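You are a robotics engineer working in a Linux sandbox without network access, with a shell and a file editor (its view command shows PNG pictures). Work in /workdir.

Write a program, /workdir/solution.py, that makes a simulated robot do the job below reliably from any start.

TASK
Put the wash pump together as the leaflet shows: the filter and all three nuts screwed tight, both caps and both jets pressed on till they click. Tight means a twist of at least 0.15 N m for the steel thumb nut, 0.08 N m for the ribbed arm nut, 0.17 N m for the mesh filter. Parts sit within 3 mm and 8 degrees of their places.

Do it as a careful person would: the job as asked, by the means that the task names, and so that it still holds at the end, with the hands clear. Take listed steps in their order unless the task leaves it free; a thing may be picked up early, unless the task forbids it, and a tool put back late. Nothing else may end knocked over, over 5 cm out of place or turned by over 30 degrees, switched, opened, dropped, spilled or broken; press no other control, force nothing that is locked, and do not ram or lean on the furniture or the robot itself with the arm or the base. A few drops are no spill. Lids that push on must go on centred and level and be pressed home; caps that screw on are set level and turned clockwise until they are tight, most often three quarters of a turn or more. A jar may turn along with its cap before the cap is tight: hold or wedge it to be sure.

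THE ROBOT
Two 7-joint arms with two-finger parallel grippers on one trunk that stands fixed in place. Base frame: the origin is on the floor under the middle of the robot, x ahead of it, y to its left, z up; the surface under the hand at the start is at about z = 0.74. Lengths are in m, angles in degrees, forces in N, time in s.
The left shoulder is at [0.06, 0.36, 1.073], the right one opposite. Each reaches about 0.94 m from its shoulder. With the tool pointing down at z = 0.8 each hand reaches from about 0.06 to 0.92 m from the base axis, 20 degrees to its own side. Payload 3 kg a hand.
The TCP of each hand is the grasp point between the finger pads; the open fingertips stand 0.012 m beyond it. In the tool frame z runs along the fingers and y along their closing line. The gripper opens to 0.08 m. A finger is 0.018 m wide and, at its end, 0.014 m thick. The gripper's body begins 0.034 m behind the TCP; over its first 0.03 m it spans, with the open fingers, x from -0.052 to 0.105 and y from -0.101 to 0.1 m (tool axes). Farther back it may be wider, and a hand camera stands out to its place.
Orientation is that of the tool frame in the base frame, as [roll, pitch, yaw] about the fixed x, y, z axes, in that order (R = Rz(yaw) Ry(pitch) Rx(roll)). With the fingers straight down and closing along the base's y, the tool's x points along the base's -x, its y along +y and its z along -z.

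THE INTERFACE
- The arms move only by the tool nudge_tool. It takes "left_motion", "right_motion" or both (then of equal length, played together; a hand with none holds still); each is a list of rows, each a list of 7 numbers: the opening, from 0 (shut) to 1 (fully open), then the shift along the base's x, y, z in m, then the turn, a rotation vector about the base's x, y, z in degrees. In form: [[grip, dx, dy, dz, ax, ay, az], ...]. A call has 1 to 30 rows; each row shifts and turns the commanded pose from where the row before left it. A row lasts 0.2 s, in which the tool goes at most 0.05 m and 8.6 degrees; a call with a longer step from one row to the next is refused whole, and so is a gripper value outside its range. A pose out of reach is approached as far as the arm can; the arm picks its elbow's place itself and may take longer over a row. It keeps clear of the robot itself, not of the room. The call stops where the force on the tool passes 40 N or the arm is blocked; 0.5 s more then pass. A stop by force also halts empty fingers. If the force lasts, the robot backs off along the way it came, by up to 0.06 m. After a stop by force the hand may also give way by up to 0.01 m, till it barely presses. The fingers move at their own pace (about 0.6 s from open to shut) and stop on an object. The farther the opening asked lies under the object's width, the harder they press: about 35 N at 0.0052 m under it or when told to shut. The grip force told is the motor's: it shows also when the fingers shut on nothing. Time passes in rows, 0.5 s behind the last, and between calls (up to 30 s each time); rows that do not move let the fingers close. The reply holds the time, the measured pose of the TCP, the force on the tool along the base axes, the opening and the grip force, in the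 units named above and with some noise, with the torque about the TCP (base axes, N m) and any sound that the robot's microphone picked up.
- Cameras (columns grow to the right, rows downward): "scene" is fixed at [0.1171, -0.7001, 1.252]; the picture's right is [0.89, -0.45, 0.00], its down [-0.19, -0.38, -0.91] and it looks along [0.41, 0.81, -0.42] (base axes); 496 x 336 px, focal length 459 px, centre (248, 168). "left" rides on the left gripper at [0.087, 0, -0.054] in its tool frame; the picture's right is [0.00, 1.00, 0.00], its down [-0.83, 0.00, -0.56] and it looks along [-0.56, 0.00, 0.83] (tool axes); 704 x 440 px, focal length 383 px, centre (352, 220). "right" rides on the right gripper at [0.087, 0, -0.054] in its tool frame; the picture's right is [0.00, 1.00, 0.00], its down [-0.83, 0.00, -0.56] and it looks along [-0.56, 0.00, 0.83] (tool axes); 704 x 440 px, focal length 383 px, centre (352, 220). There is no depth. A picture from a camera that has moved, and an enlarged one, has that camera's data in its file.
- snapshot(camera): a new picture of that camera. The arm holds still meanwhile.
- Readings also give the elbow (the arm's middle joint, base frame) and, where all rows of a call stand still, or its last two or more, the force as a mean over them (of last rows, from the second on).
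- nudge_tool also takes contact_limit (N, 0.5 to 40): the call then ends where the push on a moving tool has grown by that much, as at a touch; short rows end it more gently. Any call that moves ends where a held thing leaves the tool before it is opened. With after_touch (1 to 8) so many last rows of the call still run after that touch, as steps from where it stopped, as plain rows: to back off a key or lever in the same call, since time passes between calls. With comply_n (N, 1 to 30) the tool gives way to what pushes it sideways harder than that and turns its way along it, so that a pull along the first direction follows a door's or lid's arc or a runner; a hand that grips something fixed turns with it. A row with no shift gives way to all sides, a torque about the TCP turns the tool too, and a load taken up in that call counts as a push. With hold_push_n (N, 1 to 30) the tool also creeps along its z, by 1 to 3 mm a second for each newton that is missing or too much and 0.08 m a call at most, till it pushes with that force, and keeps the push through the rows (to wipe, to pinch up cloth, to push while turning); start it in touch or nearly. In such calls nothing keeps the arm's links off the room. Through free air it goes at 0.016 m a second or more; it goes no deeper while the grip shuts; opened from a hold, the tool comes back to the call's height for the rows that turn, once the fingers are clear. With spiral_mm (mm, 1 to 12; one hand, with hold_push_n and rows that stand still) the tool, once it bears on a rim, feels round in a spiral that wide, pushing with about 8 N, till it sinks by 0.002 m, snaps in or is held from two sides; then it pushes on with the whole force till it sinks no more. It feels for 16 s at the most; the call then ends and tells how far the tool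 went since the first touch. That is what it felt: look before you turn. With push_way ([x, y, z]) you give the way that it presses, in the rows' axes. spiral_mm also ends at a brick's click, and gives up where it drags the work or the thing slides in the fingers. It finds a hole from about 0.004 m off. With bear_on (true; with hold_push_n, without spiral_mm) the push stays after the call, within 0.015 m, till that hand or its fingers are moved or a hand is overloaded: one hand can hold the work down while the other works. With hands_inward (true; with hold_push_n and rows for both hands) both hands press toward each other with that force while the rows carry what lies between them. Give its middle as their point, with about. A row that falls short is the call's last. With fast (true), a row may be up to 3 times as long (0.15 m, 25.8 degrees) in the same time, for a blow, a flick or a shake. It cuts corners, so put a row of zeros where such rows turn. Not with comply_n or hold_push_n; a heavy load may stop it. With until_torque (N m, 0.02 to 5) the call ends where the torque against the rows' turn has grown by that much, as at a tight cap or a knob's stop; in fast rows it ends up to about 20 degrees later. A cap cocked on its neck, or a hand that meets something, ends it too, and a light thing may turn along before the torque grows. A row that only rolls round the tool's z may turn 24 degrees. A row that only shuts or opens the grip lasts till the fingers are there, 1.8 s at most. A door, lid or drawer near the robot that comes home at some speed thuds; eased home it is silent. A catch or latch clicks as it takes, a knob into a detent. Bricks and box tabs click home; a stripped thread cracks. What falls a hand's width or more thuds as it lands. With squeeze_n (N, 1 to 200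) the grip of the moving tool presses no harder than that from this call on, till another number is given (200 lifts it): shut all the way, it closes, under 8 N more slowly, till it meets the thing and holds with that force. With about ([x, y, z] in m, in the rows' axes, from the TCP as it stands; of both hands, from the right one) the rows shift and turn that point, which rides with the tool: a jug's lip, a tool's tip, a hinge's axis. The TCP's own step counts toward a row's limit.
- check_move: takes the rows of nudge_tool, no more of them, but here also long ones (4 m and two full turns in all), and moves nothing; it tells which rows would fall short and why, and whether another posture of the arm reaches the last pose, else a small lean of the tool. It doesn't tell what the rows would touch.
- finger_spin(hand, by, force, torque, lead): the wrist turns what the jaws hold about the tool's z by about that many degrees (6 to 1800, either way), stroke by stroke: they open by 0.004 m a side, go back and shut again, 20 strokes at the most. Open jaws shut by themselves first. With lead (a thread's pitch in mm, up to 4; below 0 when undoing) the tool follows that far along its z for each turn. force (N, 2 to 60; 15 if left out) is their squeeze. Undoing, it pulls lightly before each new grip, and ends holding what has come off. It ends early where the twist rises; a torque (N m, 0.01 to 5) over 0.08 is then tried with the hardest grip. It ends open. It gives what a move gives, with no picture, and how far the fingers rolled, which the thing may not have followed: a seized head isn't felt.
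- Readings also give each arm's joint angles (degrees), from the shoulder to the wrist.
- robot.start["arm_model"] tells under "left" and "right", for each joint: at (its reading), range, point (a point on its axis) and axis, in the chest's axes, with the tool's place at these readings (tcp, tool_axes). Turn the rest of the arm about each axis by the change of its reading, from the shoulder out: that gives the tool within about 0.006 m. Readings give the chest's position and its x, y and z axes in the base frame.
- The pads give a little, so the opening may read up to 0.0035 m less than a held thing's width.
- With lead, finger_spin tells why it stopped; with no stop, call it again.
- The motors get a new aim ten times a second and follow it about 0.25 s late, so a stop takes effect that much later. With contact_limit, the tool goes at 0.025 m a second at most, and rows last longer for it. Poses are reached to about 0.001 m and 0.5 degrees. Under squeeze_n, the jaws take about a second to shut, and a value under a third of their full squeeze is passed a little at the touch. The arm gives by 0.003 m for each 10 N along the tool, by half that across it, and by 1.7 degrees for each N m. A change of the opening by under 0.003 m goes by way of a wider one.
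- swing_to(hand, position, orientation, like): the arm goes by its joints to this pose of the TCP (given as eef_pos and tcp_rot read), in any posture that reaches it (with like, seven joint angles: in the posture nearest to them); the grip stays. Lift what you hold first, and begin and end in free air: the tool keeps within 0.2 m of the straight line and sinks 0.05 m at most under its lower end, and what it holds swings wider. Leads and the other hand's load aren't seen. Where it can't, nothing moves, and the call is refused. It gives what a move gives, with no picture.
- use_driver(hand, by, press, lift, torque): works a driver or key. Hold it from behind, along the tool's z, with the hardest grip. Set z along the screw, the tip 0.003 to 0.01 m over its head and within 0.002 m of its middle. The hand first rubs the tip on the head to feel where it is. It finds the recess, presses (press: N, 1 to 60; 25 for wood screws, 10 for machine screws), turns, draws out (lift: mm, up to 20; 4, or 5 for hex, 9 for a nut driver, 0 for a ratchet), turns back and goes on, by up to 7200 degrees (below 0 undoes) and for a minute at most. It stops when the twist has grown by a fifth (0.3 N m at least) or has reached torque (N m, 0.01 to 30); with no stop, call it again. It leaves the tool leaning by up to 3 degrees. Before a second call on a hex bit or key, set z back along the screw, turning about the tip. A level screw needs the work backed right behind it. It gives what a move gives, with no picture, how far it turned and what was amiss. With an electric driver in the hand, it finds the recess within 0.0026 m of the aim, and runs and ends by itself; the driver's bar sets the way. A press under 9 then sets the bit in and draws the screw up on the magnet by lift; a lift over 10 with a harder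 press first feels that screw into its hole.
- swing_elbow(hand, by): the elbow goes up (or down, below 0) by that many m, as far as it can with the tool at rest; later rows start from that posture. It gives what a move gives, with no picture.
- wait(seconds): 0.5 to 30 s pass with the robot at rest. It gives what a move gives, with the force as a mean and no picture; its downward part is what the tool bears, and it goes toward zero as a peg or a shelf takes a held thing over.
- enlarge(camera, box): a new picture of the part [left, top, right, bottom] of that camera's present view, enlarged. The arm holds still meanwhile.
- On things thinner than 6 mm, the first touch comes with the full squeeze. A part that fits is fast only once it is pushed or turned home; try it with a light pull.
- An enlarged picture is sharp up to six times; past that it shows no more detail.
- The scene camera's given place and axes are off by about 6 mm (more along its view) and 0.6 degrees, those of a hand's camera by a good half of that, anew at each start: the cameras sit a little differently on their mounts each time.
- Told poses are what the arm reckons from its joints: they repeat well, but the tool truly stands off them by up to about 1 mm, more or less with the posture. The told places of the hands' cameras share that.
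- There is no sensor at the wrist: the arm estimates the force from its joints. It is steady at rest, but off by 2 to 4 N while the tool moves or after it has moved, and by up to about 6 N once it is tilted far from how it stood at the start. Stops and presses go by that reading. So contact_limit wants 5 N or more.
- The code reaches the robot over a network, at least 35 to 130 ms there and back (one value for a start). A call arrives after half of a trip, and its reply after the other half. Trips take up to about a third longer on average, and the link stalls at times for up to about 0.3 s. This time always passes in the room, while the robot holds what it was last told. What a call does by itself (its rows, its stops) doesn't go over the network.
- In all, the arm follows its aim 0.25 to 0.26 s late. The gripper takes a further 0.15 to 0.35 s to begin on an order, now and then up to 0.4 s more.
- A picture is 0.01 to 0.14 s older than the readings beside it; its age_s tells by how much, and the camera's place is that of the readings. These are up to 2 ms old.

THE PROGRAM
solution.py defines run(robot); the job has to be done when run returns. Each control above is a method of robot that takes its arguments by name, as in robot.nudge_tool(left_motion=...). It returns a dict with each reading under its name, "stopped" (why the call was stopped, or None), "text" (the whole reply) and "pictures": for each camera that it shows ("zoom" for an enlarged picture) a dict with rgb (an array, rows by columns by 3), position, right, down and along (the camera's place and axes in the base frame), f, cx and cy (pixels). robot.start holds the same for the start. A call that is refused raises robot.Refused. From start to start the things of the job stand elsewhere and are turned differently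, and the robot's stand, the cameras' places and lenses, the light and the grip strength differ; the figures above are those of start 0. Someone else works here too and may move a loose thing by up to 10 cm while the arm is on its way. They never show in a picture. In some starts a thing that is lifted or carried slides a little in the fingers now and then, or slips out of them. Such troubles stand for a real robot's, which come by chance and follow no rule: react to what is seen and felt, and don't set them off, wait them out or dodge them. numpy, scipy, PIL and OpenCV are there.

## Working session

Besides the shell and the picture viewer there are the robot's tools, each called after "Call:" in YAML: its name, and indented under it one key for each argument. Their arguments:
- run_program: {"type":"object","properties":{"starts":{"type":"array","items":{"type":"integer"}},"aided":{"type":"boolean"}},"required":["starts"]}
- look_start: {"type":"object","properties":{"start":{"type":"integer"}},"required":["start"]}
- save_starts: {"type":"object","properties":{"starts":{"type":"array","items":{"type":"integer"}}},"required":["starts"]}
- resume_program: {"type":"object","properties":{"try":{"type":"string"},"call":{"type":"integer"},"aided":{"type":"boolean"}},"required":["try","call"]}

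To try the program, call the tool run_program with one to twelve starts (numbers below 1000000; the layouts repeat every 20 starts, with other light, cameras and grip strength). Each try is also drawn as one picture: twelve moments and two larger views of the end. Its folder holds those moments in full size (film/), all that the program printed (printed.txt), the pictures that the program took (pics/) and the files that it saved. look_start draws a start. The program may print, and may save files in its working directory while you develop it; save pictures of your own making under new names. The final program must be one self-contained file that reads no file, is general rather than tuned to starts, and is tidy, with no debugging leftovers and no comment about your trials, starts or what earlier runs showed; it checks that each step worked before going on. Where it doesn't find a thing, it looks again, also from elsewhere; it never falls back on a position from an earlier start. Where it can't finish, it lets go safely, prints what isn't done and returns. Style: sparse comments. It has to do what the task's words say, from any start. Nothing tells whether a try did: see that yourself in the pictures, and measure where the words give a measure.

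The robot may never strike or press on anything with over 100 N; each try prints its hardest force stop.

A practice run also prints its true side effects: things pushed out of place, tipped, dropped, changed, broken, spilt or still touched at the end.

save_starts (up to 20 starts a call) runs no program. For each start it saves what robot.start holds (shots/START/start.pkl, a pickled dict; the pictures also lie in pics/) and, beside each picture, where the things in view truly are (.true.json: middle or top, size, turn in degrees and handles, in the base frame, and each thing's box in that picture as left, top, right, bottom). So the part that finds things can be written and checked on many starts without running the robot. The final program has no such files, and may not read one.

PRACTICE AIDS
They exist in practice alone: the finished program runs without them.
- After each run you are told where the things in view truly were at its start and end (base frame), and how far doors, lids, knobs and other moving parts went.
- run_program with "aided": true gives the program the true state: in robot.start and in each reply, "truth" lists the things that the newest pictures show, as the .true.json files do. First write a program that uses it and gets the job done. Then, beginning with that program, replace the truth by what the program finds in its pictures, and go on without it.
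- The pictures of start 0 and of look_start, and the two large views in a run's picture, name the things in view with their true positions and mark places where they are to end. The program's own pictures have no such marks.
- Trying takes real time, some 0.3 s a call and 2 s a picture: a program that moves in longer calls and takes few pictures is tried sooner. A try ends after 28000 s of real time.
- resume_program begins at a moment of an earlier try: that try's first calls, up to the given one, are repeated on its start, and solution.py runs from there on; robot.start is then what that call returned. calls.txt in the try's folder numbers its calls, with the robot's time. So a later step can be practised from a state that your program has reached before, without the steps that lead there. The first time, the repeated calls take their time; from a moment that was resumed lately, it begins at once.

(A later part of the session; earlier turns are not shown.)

View /tmp/m.png

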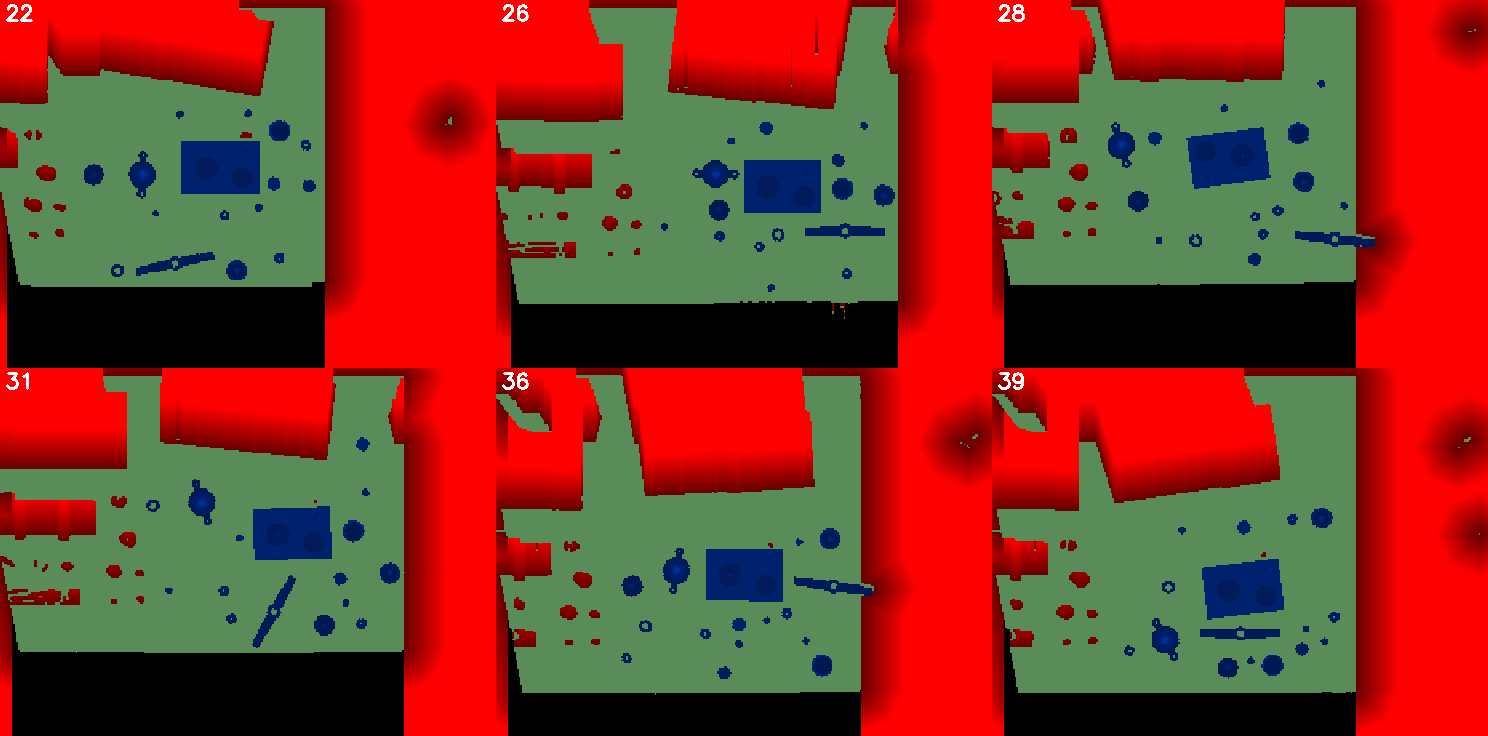

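```bash
cd /workdir && ls -la . src dev && cat src/a_geom.py
```

```text
.:
total 92
drwxr-xr-x  9 agent agent  4096 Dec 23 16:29 .
drwxr-xr-x 22 root  root   4096 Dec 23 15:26 ..
drwxr-xr-x  2 agent agent  4096 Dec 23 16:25 __pycache__
drwxr-xr-x  2 agent agent  4096 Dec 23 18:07 dev
-rw-r--r--  1 agent agent  2245 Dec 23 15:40 devlib.py
-rwxr-xr-x  1 agent agent   121 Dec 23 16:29 mk.sh
-rw-r--r--  1 agent agent   672 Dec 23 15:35 mont.py
drwxr-xr-x  2 agent agent  4096 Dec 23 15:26 pics
drwxr-xr-x 46 agent agent  4096 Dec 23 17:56 runs
drwxr-xr-x 22 agent agent  4096 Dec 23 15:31 shots
-rw-r--r--  1 agent agent 30981 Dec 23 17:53 solution.py
drwxr-xr-x  2 agent agent  4096 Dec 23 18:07 src
drwxr-xr-x  3 agent agent  4096 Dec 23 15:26 start0
-rw-r--r--  1 agent agent   300 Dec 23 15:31 truthlib.py

dev:
total 148
drwxr-xr-x 2 agent agent 4096 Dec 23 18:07 .
drwxr-xr-x 9 agent agent 4096 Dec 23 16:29 ..
-rw-r--r-- 1 agent agent 1280 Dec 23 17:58 c1.py
-rw-r--r-- 1 agent agent  819 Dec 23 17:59 c2.py
-rw-r--r-- 1 agent agent 1314 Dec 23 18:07 c3.py
-rw-r--r-- 1 agent agent  781 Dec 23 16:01 cal0.pkl
-rw-r--r-- 1 agent agent 1513 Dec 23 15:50 g1.py
-rw-r--r-- 1 agent agent  956 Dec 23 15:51 g2.py
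-rw-r--r-- 1 agent agent 3274 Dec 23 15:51 g3.py
-rw-r--r-- 1 agent agent  332 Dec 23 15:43 h1.pkl
-rw-r--r-- 1 agent agent 1183 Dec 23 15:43 h1.py
-rw-r--r-- 1 agent agent  719 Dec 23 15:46 h2.pkl
-rw-r--r-- 1 agent agent 2687 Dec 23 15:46 h2.py
-rw-r--r-- 1 agent agent  670 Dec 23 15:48 h3.pkl
-rw-r--r-- 1 agent agent 1528 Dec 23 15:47 h3.py
-rw-r--r-- 1 agent agent 1669 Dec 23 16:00 hooks.py
-rw-r--r-- 1 agent agent 2506 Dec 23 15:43 meas.py
-rw-r--r-- 1 agent agent 3014 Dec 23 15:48 p1.py
-rw-r--r-- 1 agent agent 5648 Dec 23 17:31 proto.py
-rw-r--r-- 1 agent agent 3158 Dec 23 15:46 shapes.py
-rw-r--r-- 1 agent agent  974 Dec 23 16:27 st1.pkl
-rw-r--r-- 1 agent agent 1147 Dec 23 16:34 st2.pkl
-rw-r--r-- 1 agent agent 1147 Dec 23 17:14 st3.pkl
-rw-r--r-- 1 agent agent 1522 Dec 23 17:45 st4.pkl
-rw-r--r-- 1 agent agent  875 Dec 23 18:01 sv.py
-rw-r--r-- 1 agent agent 1718 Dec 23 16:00 x1.py
-rw-r--r-- 1 agent agent 1024 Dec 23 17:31 x10.py
-rw-r--r-- 1 agent agent  743 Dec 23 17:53 x11.py
-rw-r--r-- 1 agent agent  833 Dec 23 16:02 x2.py
-rw-r--r-- 1 agent agent  625 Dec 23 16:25 x3.py
-rw-r--r-- 1 agent agent 1558 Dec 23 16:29 x4.py
-rw-r--r-- 1 agent agent  723 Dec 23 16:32 x5.py
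-rw-r--r-- 1 agent agent  669 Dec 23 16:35 x6.py
-rw-r--r-- 1 agent agent  659 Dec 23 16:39 x7.py
-rw-r--r-- 1 agent agent  579 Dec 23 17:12 x8.py
-rw-r--r-- 1 agent agent 1224 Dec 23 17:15 x9.py

src:
total 56
drwxr-xr-x 2 agent agent  4096 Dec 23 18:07 .
drwxr-xr-x 9 agent agent  4096 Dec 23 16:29 ..
-rw-r--r-- 1 agent agent 10252 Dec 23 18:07 a_geom.py
-rw-r--r-- 1 agent agent  8681 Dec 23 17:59 b_view.py
-rw-r--r-- 1 agent agent  5617 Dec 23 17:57 c_hand.py
-rw-r--r-- 1 agent agent  4933 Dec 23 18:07 d_find.py
-rw-r--r-- 1 agent agent  4261 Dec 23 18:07 e_plan.py
"""Puts the wash pump together. Lengths are in mm and angles in degrees, except at the robot's interface."""
from functools import cached_property

import cv2
import numpy as np
from scipy.optimize import least_squares
from scipy.spatial.transform import Rotation

TABLE = 740.0


class Trouble(Exception):
    pass


def frame(x=0.0, y=0.0, z=0.0, yaw=0.0, pitch=0.0):
    pose = np.eye(4)
    pose[:3, :3] = Rotation.from_euler("yz", [pitch, yaw], degrees=True).as_matrix()
    pose[:3, 3] = x, y, z
    return pose


def moved(pose, shift=(0, 0, 0), turn=(0, 0, 0)):
    """The pose shifted, and turned about its own origin, along its parent's axes."""
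    out = pose.copy()
    out[:3, :3] = Rotation.from_rotvec(turn, degrees=True).as_matrix() @ pose[:3, :3]
    out[:3, 3] += shift
    return out


def apply(pose, points):
    return np.asarray(points, float) @ pose[:3, :3].T + pose[:3, 3]


def turn_between(start, end):
    return Rotation.from_matrix(end[:3, :3] @ start[:3, :3].T).as_rotvec(degrees=True)


def heading(pose):
    return np.degrees(np.arctan2(pose[1, 0], pose[0, 0]))


def tilt(pose):
    return np.degrees(np.arccos(np.clip(pose[2, 2], -1, 1)))


def wrap(angle, period=360.0):
    return (angle + period / 2) % period - period / 2


inv = np.linalg.inv
norm = np.linalg.norm


# ---------------------------------------------------------------- shapes

def arc(x, y, z, radius, start=0.0, end=360.0):
    """Points on a level arc, with their tangents."""
    count = int(np.clip(radius * 4, 16, 72) * (end - start) / 360) + 1
    a = np.radians(start + (end - start) * (np.arange(count) + 0.5) / count)
    return np.stack([x + radius * np.cos(a), y + radius * np.sin(a), z + 0 * a, -np.sin(a), np.cos(a), 0 * a], 1)


def line(start, end):
    start, way = np.array(start, float), np.subtract(end, start)
    count = int(np.clip(norm(way) / 1.2, 2, 50))
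    points = start + np.outer((np.arange(count) + 0.5) / count, way)
    return np.hstack([points, np.tile(way / norm(way), (count, 1))])


class Lathe:
    """A solid of revolution, from its outline as (radius, height) pairs."""
    CELL = 0.1

    def __init__(self, outline, at=(0.0, 0.0)):
        self.outline, self.at = np.array(outline, float), np.array(at, float)
        cells = np.round((self.outline + [0, 1]) / self.CELL).astype(np.int32)
        grid = cv2.fillPoly(np.zeros(cells.max(0)[::-1] + 3, np.uint8), [cells], 1)
        self.grid = cv2.erode(grid, np.ones((3, 3), np.uint8)) > 0
        self.creases = [arc(*at, z, r) for r, z in dict.fromkeys(outline) if r > 0]

    def holds(self, points):
        r = np.hypot(points[..., 0] - self.at[0], points[..., 1] - self.at[1]) / self.CELL + 0.5
        z = (points[..., 2] + 1) / self.CELL + 0.5
        rows, cols = self.grid.shape
        return self.grid[np.clip(z, 0, rows - 1).astype(int), np.minimum(r, cols - 1).astype(int)]

    def contours(self, eye):
        dx, dy = eye[:2] - self.at
        found = []
        for (r1, z1), (r2, z2) in zip(self.outline, self.outline[1:]):
            if z2 - z1 < 1.6 or min(r1, r2) == 0:
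                continue
            cosine = (r1 + (r2 - r1) / (z2 - z1) * (eye[2] - z1)) / max(np.hypot(dx, dy), 1e-6)
            for side in (1, -1) if abs(cosine) < 1 else ():
                a = np.arctan2(dy, dx) + side * np.arccos(cosine)
                out = np.array([np.cos(a), np.sin(a)])
                found.append(line((*(self.at + r1 * out), z1), (*(self.at + r2 * out), z2)))
        return found


class Shape:
    """The edges and the volume of a thing that stands upright on z = 0."""

    def __init__(self, lathes, edges=(), solid=None, half=None, period=0):
        self.lathes, self.solid, self.period = lathes, solid, period
        self.edges = np.vstack([c for lathe in lathes for c in lathe.creases] + list(edges))
        self.radius = lathes[0].outline[:, 0].max()
        self.height = max(lathe.outline[:, 1].max() for lathe in lathes)
        self.half = np.array(half or (self.radius, self.radius), float)

    def holds(self, points):
        inside = self.solid(points[..., 0], points[..., 1], points[..., 2]) if self.solid else False
        for lathe in self.lathes:
            inside = inside | lathe.holds(points)
        return inside

    @cached_property
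    def tops(self):
        """Points all over the upper surface."""
        axes = [np.linspace(0.3 - half, half - 0.3, int(half / 1.2) + 2) for half in self.half]
        points = np.stack(np.meshgrid(*axes, np.arange(self.height - 0.3, 0, -1.0)), -1)
        points = points.reshape(-1, *points.shape[2:])
        inside = self.holds(points)
        return points[np.arange(len(points)), inside.argmax(1)][inside.any(1)] + [0, 0, 0.3]

    def edges_from(self, eye):
        return np.vstack([self.edges] + [c for lathe in self.lathes for c in lathe.contours(eye)])

    def hides(self, points, eye):
        near, far, ways = cross_box(points, eye, [*-self.half, 0], [*self.half, self.height])
        hidden = far > near
        near, far = near[hidden, None], far[hidden, None]
        steps = near + (far - near) * np.linspace(0, 1, 28) ** 1.7
        hidden[hidden] = self.holds(points[hidden, None] + steps[..., None] * ways[hidden, None]).any(1)
        return hidden


def cross_box(points, eye, low, high):
    """Where the rays from the points to the eye enter and leave a box."""
    ways = eye - points
    length = norm(ways, axis=1)
    ways = ways / length[:, None] + 1e-9
    ends = np.stack([(np.array(low) - points) / ways, (np.array(high) - points) / ways])
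    return np.maximum(ends.min(0).max(1), 0.3), np.minimum(ends.max(0).min(1), length), ways


def ring(outer, inner, height, lead=0.8):
    return Lathe([(inner, 0), (outer, 0), (outer, height - 0.4), (outer - 0.4, height),
                  (inner + lead, height), (inner, height - lead), (inner, 0)])


def peg(radius, foot, top, bevel, at=(0.0, 0.0)):
    return Lathe([(0, foot), (radius, foot), (radius, top - bevel), (radius - bevel, top), (0, top)], at)


DECK = 30.0
SHAFT, SUMP, SEAT = (-35.0, 0.0), (55.0, -24.0), (62.0, 42.0)
STUDS = [(-35.0, 48.0), (-35.0, -48.0)]
WELLS = [(SHAFT, 29.0, 12.0), (SUMP, 26.4, 10.0)]
PEGS = [(82.0, 0.0), (-82.0, 0.0)]


def housing_shape():
    def solid(x, y, z):
        inside = np.maximum(abs(x) - 94.9, abs(y) - 62.9) + np.maximum(z - DECK + 1.5, 0) < 0
        for at, radius, floor in WELLS + [(SEAT, 8.4, 20.0)]:
            inside &= (np.hypot(x - at[0], y - at[1]) > radius + 0.1 + np.maximum(z - DECK + 1, 0)) | (z < floor - 0.1)
        return inside & (z < DECK - 0.1) | (np.maximum(abs(x - SHAFT[0]), abs(y)) < 3.2) & (z < 39)

    edges = [arc(*at, z, r) for at, radius, floor in WELLS
             for z, r in ((DECK, radius + 1), (DECK - 1, radius), (floor, radius))]
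    for side in (1, -1):
        for inset, z in ((0, DECK - 1.5), (1.5, DECK)):
            edges.append(line((-85, side * (63 - inset), z), (85, side * (63 - inset), z)))
            edges.append(line((side * (95 - inset), -53, z), (side * (95 - inset), 53, z)))
    seat = Lathe([(8.4, DECK), (12, DECK), (12, 37.5), (11.5, 38), (9.4, 38), (8.4, 37), (8.4, DECK)], SEAT)
    posts = [peg(2.9, DECK, 48, 0.7, at) for at in STUDS] + [peg(3.4, 39, 45.7, 0.6, SHAFT)]
    return Shape([seat] + posts, edges, solid, (95, 63), 360)


def cover_shape():
    def solid(x, y, z):
        r = np.hypot(x, abs(y) - 48)
        return (z < 3.7) & (r > 3.6) & ((r < 9.9) | (abs(x) < 8.9) & (abs(y) < 48))

    edges = []
    for side in (1, -1):
        edges.append(arc(0, side * 48, 3.8, 3.5))
        for z in (0, 3.8):
            edges.append(arc(0, side * 48, z, 10, side * 90 - 110, side * 90 + 110))
            edges += [line((x, side * 33, z), (x, side * 43, z)) for x in (9, -9)]
    body = Lathe([(0, 0), (33, 0), (33, 3.8), (29, 3.8), (29, 11), (13, 25), (13, 39.3), (12.3, 40), (9, 40),
                  (9, 63.8), (8.2, 64.6), (6, 64.6), (6, 75), (5, 76), (0, 76)])
    return Shape([body], edges, solid, (33, 58), 180)


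def arm_shape():
    def solid(x, y, z):
        return (z < 9.0) & (abs(x) > 12) & (abs(x) < 99.5) & (abs(y) < 12.2 - abs(x) * 0.035)

    edges = []
    for side in (1, -1):
        edges += [arc(side * x, side * y, 10, 1.4) for x, y in ((28, 3), (43, -3), (58, 3))]
        for z in (1, 9.1):
            edges += [line((side * 16, k * 11.8, z), (side * 92, k * 9.15, z)) for k in (1, -1)]
            edges.append(line((side * 99.8, -4, z), (side * 99.8, 4, z)))
    hub = Lathe([(9.4, 0), (17, 0), (17, 14.6), (16.6, 15), (9.4, 15), (9.4, 0)])
    return Shape([hub] + [peg(4.5, 10, 17, 0.5, at) for at in PEGS], edges, solid, (100, 17), 180)


def impeller_shape():
    edges = [line(*apply(frame(yaw=a), [(3.6, -3.6, 20), (3.6, 3.6, 20)])) for a in range(0, 360, 90)] * 4
    for a in range(0, 360, 45):
        for dx, dy in ((0.53, -0.84), (-0.53, 0.84)):
            edges.append(line(*apply(frame(yaw=a), [(12.1 + dx, dy, 8.6), (23.9 + dx, 7.5 + dy, 8.6)])))
    return Shape([Lathe([(0, 0), (25, 0), (25, 2), (8, 2), (8, 19.5), (7.5, 20), (0, 20)])], edges, period=90)


SHAPES = {
    "housing": housing_shape(),
    "seal": Shape([ring(11, 5.4, 8)]),
    "impeller": impeller_shape(),
    "impeller cap": Shape([peg(7.5, 0, 9.7, 0.45)]),
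    "cover": cover_shape(),
    "thumb nut": Shape([Lathe([(3.3, 0), (7, 0), (7, 8), (11.8, 8), (11.8, 17.5), (11.3, 18), (3.3, 18), (3.3, 0)])]),
    "valve": Shape([Lathe([(0, 0), (7.2, 0), (8, 0.8), (8, 13.2), (7.2, 14), (5, 14), (5, 33.2), (4.2, 34), (0, 34)])]),
    "valve cap": Shape([peg(15.4, 0, 24, 0.55)]),
    "filter": Shape([Lathe([(0, 0), (26, 0), (26, 7.1), (26, 31.5), (26, 45.4), (25.5, 45.9), (23.7, 45.9),
                            (23, 45.2), (23, 3), (0, 3)])]),
    "strainer": Shape([Lathe([(0, 0), (22.3, 0), (22.3, 20), (25.5, 20), (25.5, 22.4), (25, 22.9), (19.3, 22.9),
                              (19.3, 3), (4, 3), (4, 25), (8, 25), (8, 36.6), (7, 37.6), (0, 37.6)])]),
    "thrust ring": Shape([ring(15, 9.4, 10)]),
    "spray arm": arm_shape(),
    "arm nut": Shape([Lathe([(0, 0), (14.6, 0), (14.6, 15.4), (0, 16)])]),
    "jet": Shape([Lathe([(0, 0), (7.6, 0), (8, 0.4), (8, 10.2), (7.05, 12.3), (0, 13)])], [arc(0, 0, 13, 1.5)]),
}
```

```bash
cd /workdir && cat src/b_view.py src/c_hand.py
```

```text
# ---------------------------------------------------------------- seeing

# A hand's frame is its tool frame turned over: z is up, and x points away from the camera.
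FLIP = np.diag([-1.0, 1.0, -1.0, 1.0])
MOUNT = np.array([[0, 0.8269, 0.5624, -86.6], [1, 0, 0, 0], [0, 0.5624, -0.8269, 54.0], [0, 0, 0, 1]])
WIDTH, HEIGHT, FOCUS = 704, 440, 382.6


def sample(image, uv):
    uv = np.asarray(uv, np.float32)
    return cv2.remap(image, uv[..., 0], uv[..., 1], cv2.INTER_LINEAR, borderMode=cv2.BORDER_REPLICATE)


def edge_field(image, floor):
    """Each pixel's edge direction as a doubled angle, of length near 1 where the edge is clear."""
    gx = cv2.Sobel(image, cv2.CV_32F, 1, 0, scale=1 / 8)
    gy = cv2.Sobel(image, cv2.CV_32F, 0, 1, scale=1 / 8)
    xx, xy, yy = (gx * gx).sum(2), (gx * gy).sum(2), (gy * gy).sum(2)
    return np.dstack([xx - yy, 2 * xy]) / (xx + yy + floor ** 2)[..., None]


def doubled(normals):
    return np.stack([normals[..., 0] ** 2 - normals[..., 1] ** 2, 2 * normals[..., 0] * normals[..., 1]], -1)


class View:
    """A picture from a hand's camera."""

    def __init__(self, hand, picture):
        self.hand, self.tool, self.gap = hand, hand.pose, hand.gap
        self.rgb, self.f = np.asarray(picture["rgb"]), picture["f"]
        self.centre = np.array([picture["cx"], picture["cy"]]) - 0.5
        self.image = cv2.GaussianBlur(self.rgb.astype(np.float32), (0, 0), 0.8)
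        self.grain = max(float(np.median(norm(self.image[::3, 1::3][:, :200] - self.image[::3, ::3][:, :200], axis=2))), 0.5)

    @property
    def camera(self):
        return self.tool @ self.hand.mount

    @cached_property
    def tints(self):
        """Each pixel's brightness, red and blue against the mat's, as logarithms."""
        logs = np.log(self.image + 12)
        green = logs[..., 1] - (logs[..., 0] + logs[..., 2]) / 2
        mat = (green > 0.075) & (green < 0.22)
        logs = logs - np.median(logs[mat] if mat.any() else logs[0], axis=0)
        return np.dstack([logs.mean(2), logs[..., 0] - logs[..., 1], logs[..., 2] - logs[..., 1]])

    @cached_property
    def open_pixels(self):
        """The pixels that no finger covers."""
        rows, cols = self.rgb.shape[:2]
        rays = grid((2, 2), (cols, rows), 4, 0.0)
        rays = np.dstack([(rays[..., :2] - self.centre) / self.f, np.ones(rays.shape[:2])]) * 300
        shown = self.shows(apply(self.camera, rays.reshape(-1, 3)), 2.5).reshape(rays.shape[:2])
        return cv2.resize(shown.astype(np.uint8), (cols, rows), interpolation=cv2.INTER_NEAREST)

    def aim_point(self):
        """Where the camera's axis meets the table."""
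        camera = self.camera
        return camera[:2, 3] + camera[:2, 2] * (TABLE - camera[2, 3]) / camera[2, 2]

    def project(self, points):
        local = apply(inv(self.camera), points)
        return self.centre + self.f * local[..., :2] / np.maximum(local[..., 2:], 1.0)

    def pixel(self, point):
        """The size of a pixel at that point."""
        return max(apply(inv(self.camera), point)[2], 30.0) / self.f

    def shows(self, points, margin=0.5):
        """Which points lie in the picture and not behind a finger."""
        uv = self.project(points)
        seen = (uv > 3).all(1) & (uv < np.array(self.rgb.shape[1::-1]) - 4).all(1)
        local, eye = apply(inv(self.tool), points), self.hand.mount[:3, 3]
        for half, inner, outer, low, high in ((9, 0, 15, -12, 5), (10, 7, 21, 5, 14), (11, 10, 27, 14, 40)):
            for side in (1, -1):
                ys = sorted([side * (self.gap / 2 + inner - margin), side * (self.gap / 2 + outer + margin)])
                near, far, _ = cross_box(local, eye, [-half - margin, ys[0], low - margin], [half + margin, ys[1], high])
                seen &= far <= near
        return seen

    def edges_of(self, shape, pose, screens=()):
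        """The shape's edge points that this view should show, in the shape's frame."""
        eye = self.camera[:3, 3]
        edges = shape.edges_from(apply(inv(pose), eye))
        edges = edges[self.shows(apply(pose, edges[:, :3]))]
        for other, place in [(shape, pose), *screens]:
            edges = edges[~other.hides(apply(inv(place) @ pose, edges[:, :3]), apply(inv(place), eye))]
        return edges

    def trace(self, edges, pose):
        """Pixels of edge points, and the edges' normals in the picture."""
        uv = self.project(apply(pose, edges[:, :3]))
        along = self.project(apply(pose, edges[:, :3] + 0.1 * edges[:, 3:])) - uv
        along /= norm(along, axis=1, keepdims=True) + 1e-9
        return uv, np.stack([along[:, 1], -along[:, 0]], 1)

    def nearest_edges(self, uv, normals, reach):
        """How far along each normal the picture has an edge, in pixels; nan where it has none."""
        steps = np.arange(-np.ceil(reach) - 1, np.ceil(reach) + 1.1, 0.5)
        lines = uv[:, None] + steps[:, None] * normals[:, None]
        along = 1.5 * np.stack([-normals[:, 1], normals[:, 0]], 1)[:, None]
        left, middle, right = (sample(self.image, lines + k * along) for k in (-1, 0, 1))
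        profile = (left + middle + right) / 3
        slope = norm(profile[:, 2:] - profile[:, :-2], axis=2)
        skew = norm(left - right, axis=2)[:, 2:-2] / 3
        before, here, after, steps = slope[:, :-2], slope[:, 1:-1], slope[:, 2:], steps[2:-2]
        peaks = (here >= before) & (here > after) & (here > 2.2 * self.grain) & (skew < 0.55 * here)
        merit = peaks * np.sqrt(here) * np.exp(-0.5 * (steps / (0.6 * reach)) ** 2)
        best = np.arange(len(uv)), merit.argmax(1)
        bend = np.minimum(before[best] - 2 * here[best] + after[best], -1e-6)
        return np.where(peaks[best], steps[best[1]] + 0.25 * (before[best] - after[best]) / bend, np.nan)


def search(view, shape, pose, span, turns=(0.0,), screens=()):
    """The best match of the shape among level shifts of up to span and the given turns."""
    pixel = view.pixel(pose[:3, 3])
    step = max(span / 14, pixel)
    field = cv2.GaussianBlur(edge_field(view.image, 3 * view.grain + 2), (0, 0), 0.6 * step / pixel)
    ticks = np.arange(-np.ceil(span / step), np.ceil(span / step) + 1) * step
    shifts = np.stack(np.meshgrid(ticks, ticks, [0.0]), -1).reshape(-1, 3)
    best, best_pose = -1.0, pose
    for turn in turns:
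        trial = pose @ frame(yaw=turn)
        edges = view.edges_of(shape, trial, screens)
        if len(edges) < 20:
            continue
        edges = edges[::len(edges) // 160 + 1]
        normals = view.trace(edges, trial)[1]
        uv = view.project(apply(trial, edges[:, :3]) + shifts[:, None])
        scores = (sample(field, uv) * doubled(normals)).sum(2).mean(1)
        if scores.max() > best:
            best, best_pose = scores.max(), moved(trial, shifts[scores.argmax()])
    return best_pose


def fit(views, shape, pose, slack, reach=2.0, screens=()):
    """Pulls the shape's edges onto the pictures'. slack tells how far the pose may be off: three shifts
    and three turns along the base's axes. Returns the pose and the share of the edges that were found."""
    slack = np.maximum(slack, 1e-4)
    total, share = np.zeros(6), 0.0
    for turn, span in enumerate(np.geomspace(reach, 0.25, 7)):
        now = moved(pose, total[:3], total[3:])
        if turn % 3 == 0:
            seen = [(view, view.edges_of(shape, now, screens)) for view in views]
            seen = [(view, edges) for view, edges in seen if len(edges) >= 12]
        if not seen:
            return pose, 0.0
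        rows, gaps, spans = [], [], []
        for view, edges in seen:
            pixel = view.pixel(now[:3, 3])
            uv, normals = view.trace(edges, now)
            nudged = [view.project(apply(moved(now, d[:3], d[3:]), edges[:, :3])) for d in 0.01 * np.eye(6)]
            rows.append(((np.stack(nudged) - uv) * normals).sum(2).T * pixel / 0.01)
            gaps.append(view.nearest_edges(uv, normals, max(span / pixel, 1.2)) * pixel)
            spans.append(np.full(len(edges), max(span, 1.2 * pixel)))
        rows, gaps, spans = np.vstack(rows), np.concatenate(gaps), np.concatenate(spans)
        found, step = np.isfinite(gaps), np.zeros(6)
        rows, gaps, spans = rows[found], gaps[found], spans[found]
        for _ in range(5):
            weights = 4000 / len(found) / (1 + ((gaps - rows @ step) / (0.4 * spans)) ** 2)
            step = np.linalg.solve(rows.T @ (rows * weights[:, None]) + np.diag(slack ** -2),
                                   rows.T @ (weights * gaps) - total / slack ** 2)
        total += step
        share = np.sum(abs(gaps - rows @ step) < 0.8 * spans) / len(found)
    return moved(pose, total[:3], total[3:]), share


# ---------------------------------------------------------------- moving

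REST = ((0, 0, 0), (0, 0, 0))


class Hand:
    """One arm with its gripper and camera."""

    def __init__(self, robot, name, readings):
        self.robot, self.name, self.readings = robot, name, readings
        self.side = 1 if name == "left" else -1
        self.shoulder = 1000 * np.array(robot.start["arm_model"][name]["point"][0][:2])
        self.mount = MOUNT
        self.opening, self.yaw, self.aim = self.gap, 0.0, self.pose

    @property
    def pose(self):
        pose = np.eye(4)
        pose[:3, :3] = Rotation.from_euler("xyz", self.readings[self.name + "_tcp_rot"], degrees=True).as_matrix()
        pose[:3, 3] = self.position
        return pose @ FLIP

    @property
    def position(self):
        return 1000 * np.array(self.readings[self.name + "_eef_pos"])

    @property
    def gap(self):
        return 1000 * self.readings[self.name + "_finger_gap"]

    @property
    def force(self):
        return np.array(self.readings[self.name + "_ft_force"])

    def distance(self, point):
        return norm(np.asarray(point)[:2] - self.shoulder)

    def easy_yaw(self, point):
        """The yaw at that point which puts the wrist in the middle of its range."""
        dx, dy = np.asarray(point)[:2] - self.shoulder
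        return np.degrees(np.arctan2(dy, dx)) - 45 * self.side

    def call(self, control, **arguments):
        reply = getattr(self.robot, control)(**arguments)
        self.readings.update({key: value for key, value in reply.items() if key.startswith(("left_", "right_"))})
        return reply

    def play(self, rows, **options):
        """Runs rows of (shift, turn), or of (shift, turn, opening)."""
        table = []
        for shift, turn, *opening in rows:
            self.opening = float(np.clip(opening[0] if opening else self.opening, 0, 80))
            table.append([self.opening / 80, *(np.array(shift) / 1000).tolist(), *np.array(turn, float).tolist()])
        for first in range(0, len(table), 30):
            reply = self.call("nudge_tool", **{self.name + "_motion": table[first:first + 30]}, **options)
            for shift, turn, *_ in rows[first:first + 30]:
                self.aim = moved(self.aim, shift, turn)
            self.follow(reply["stopped"] or options.keys() & {"hold_push_n", "comply_n"})
            if reply["stopped"]:
                break
        return reply

    def follow(self, anew):
        """Keeps track of the commanded pose: sticking joints scatter the measured one around it."""
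        pose = self.pose
        shift, turn = pose[:3, 3] - self.aim[:3, 3], turn_between(self.aim, pose)
        gain = 1.0 if anew or norm(shift) > 2.5 or norm(turn) > 2 else 0.2
        self.aim = moved(self.aim, gain * shift, gain * turn)
        wrist = self.readings[self.name + "_joint angles"][6]
        guess = self.easy_yaw(pose[:3, 3]) + self.side * (wrist + 45)
        self.yaw = guess + wrap(heading(pose) - guess)

    def rows_to(self, *poses, pace=48.0):
        """Rows through the poses; each yaw is reached the way that the wrist can go."""
        rows, pose, yaw = [], self.aim, self.yaw
        for goal in poses:
            easy = self.easy_yaw(goal[:3, 3])
            spin = wrap(heading(goal) - yaw)
            if abs(yaw + spin - easy) > 165:
                spin = easy + wrap(heading(goal) - easy) - yaw
            lean = turn_between(moved(pose, turn=(0, 0, spin)), goal)
            shift = goal[:3, 3] - pose[:3, 3]
            count = int(max(norm(shift) / pace, np.hypot(spin, norm(lean)) / 8.2)) + 1
            start = pose
            for k in np.arange(1, count + 1) / count:
                step = moved(moved(start, turn=(0, 0, spin)), turn=k * lean)
                step = moved(step, k * shift, (0, 0, (k - 1) * spin))
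                rows.append((step[:3, 3] - pose[:3, 3], turn_between(pose, step)))
                pose = step
            yaw += spin
        return rows

    def move(self, *poses, opening=None, pace=48.0, **options):
        if opening is not None:
            self.opening = min(opening, 80.0)
        return self.play(self.rows_to(*poses, pace=pace) + [REST] * (not options), **options)

    def grip(self, opening, **options):
        return self.play([(*REST, opening)], **options)

    def look(self, points=None, margin=6.0):
        """A picture, enlarged to the given points if there are any."""
        if points is not None:
            local = apply(inv(self.pose @ self.mount), points)
            uv = np.array([WIDTH, HEIGHT]) / 2 + FOCUS * local[:, :2] / np.maximum(local[:, 2:], 1)
            size = np.ptp(uv, axis=0) + 2 * margin * FOCUS / max(local[:, 2].min(), 30)
            size = np.array([WIDTH, HEIGHT]) * max(size[0] / WIDTH, size[1] / HEIGHT, 0.25)
            if size[0] < 0.9 * WIDTH:
                corner = np.clip((uv.min(0) + uv.max(0) - size) / 2, 0, np.array([WIDTH, HEIGHT]) - size)
                box = [int(v) for v in (*corner, *(corner + size))]
                return View(self, self.call("enlarge", camera=self.name, box=box)["pictures"]["zoom"])
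        return View(self, self.call("snapshot", camera=self.name)["pictures"][self.name])


def aimed_at(point, distance, yaw, pitch=0.0):
    """The hand's pose that has the point in the middle of the picture."""
    pose = frame(yaw=yaw, pitch=pitch)
    return moved(pose, np.asarray(point) - apply(pose @ MOUNT, (0, 0, distance)))


def corners(shape, pose):
    x, y = shape.half
    return apply(pose, [(i * x, j * y, z) for i in (1, -1) for j in (1, -1) for z in (0, shape.height)])
```

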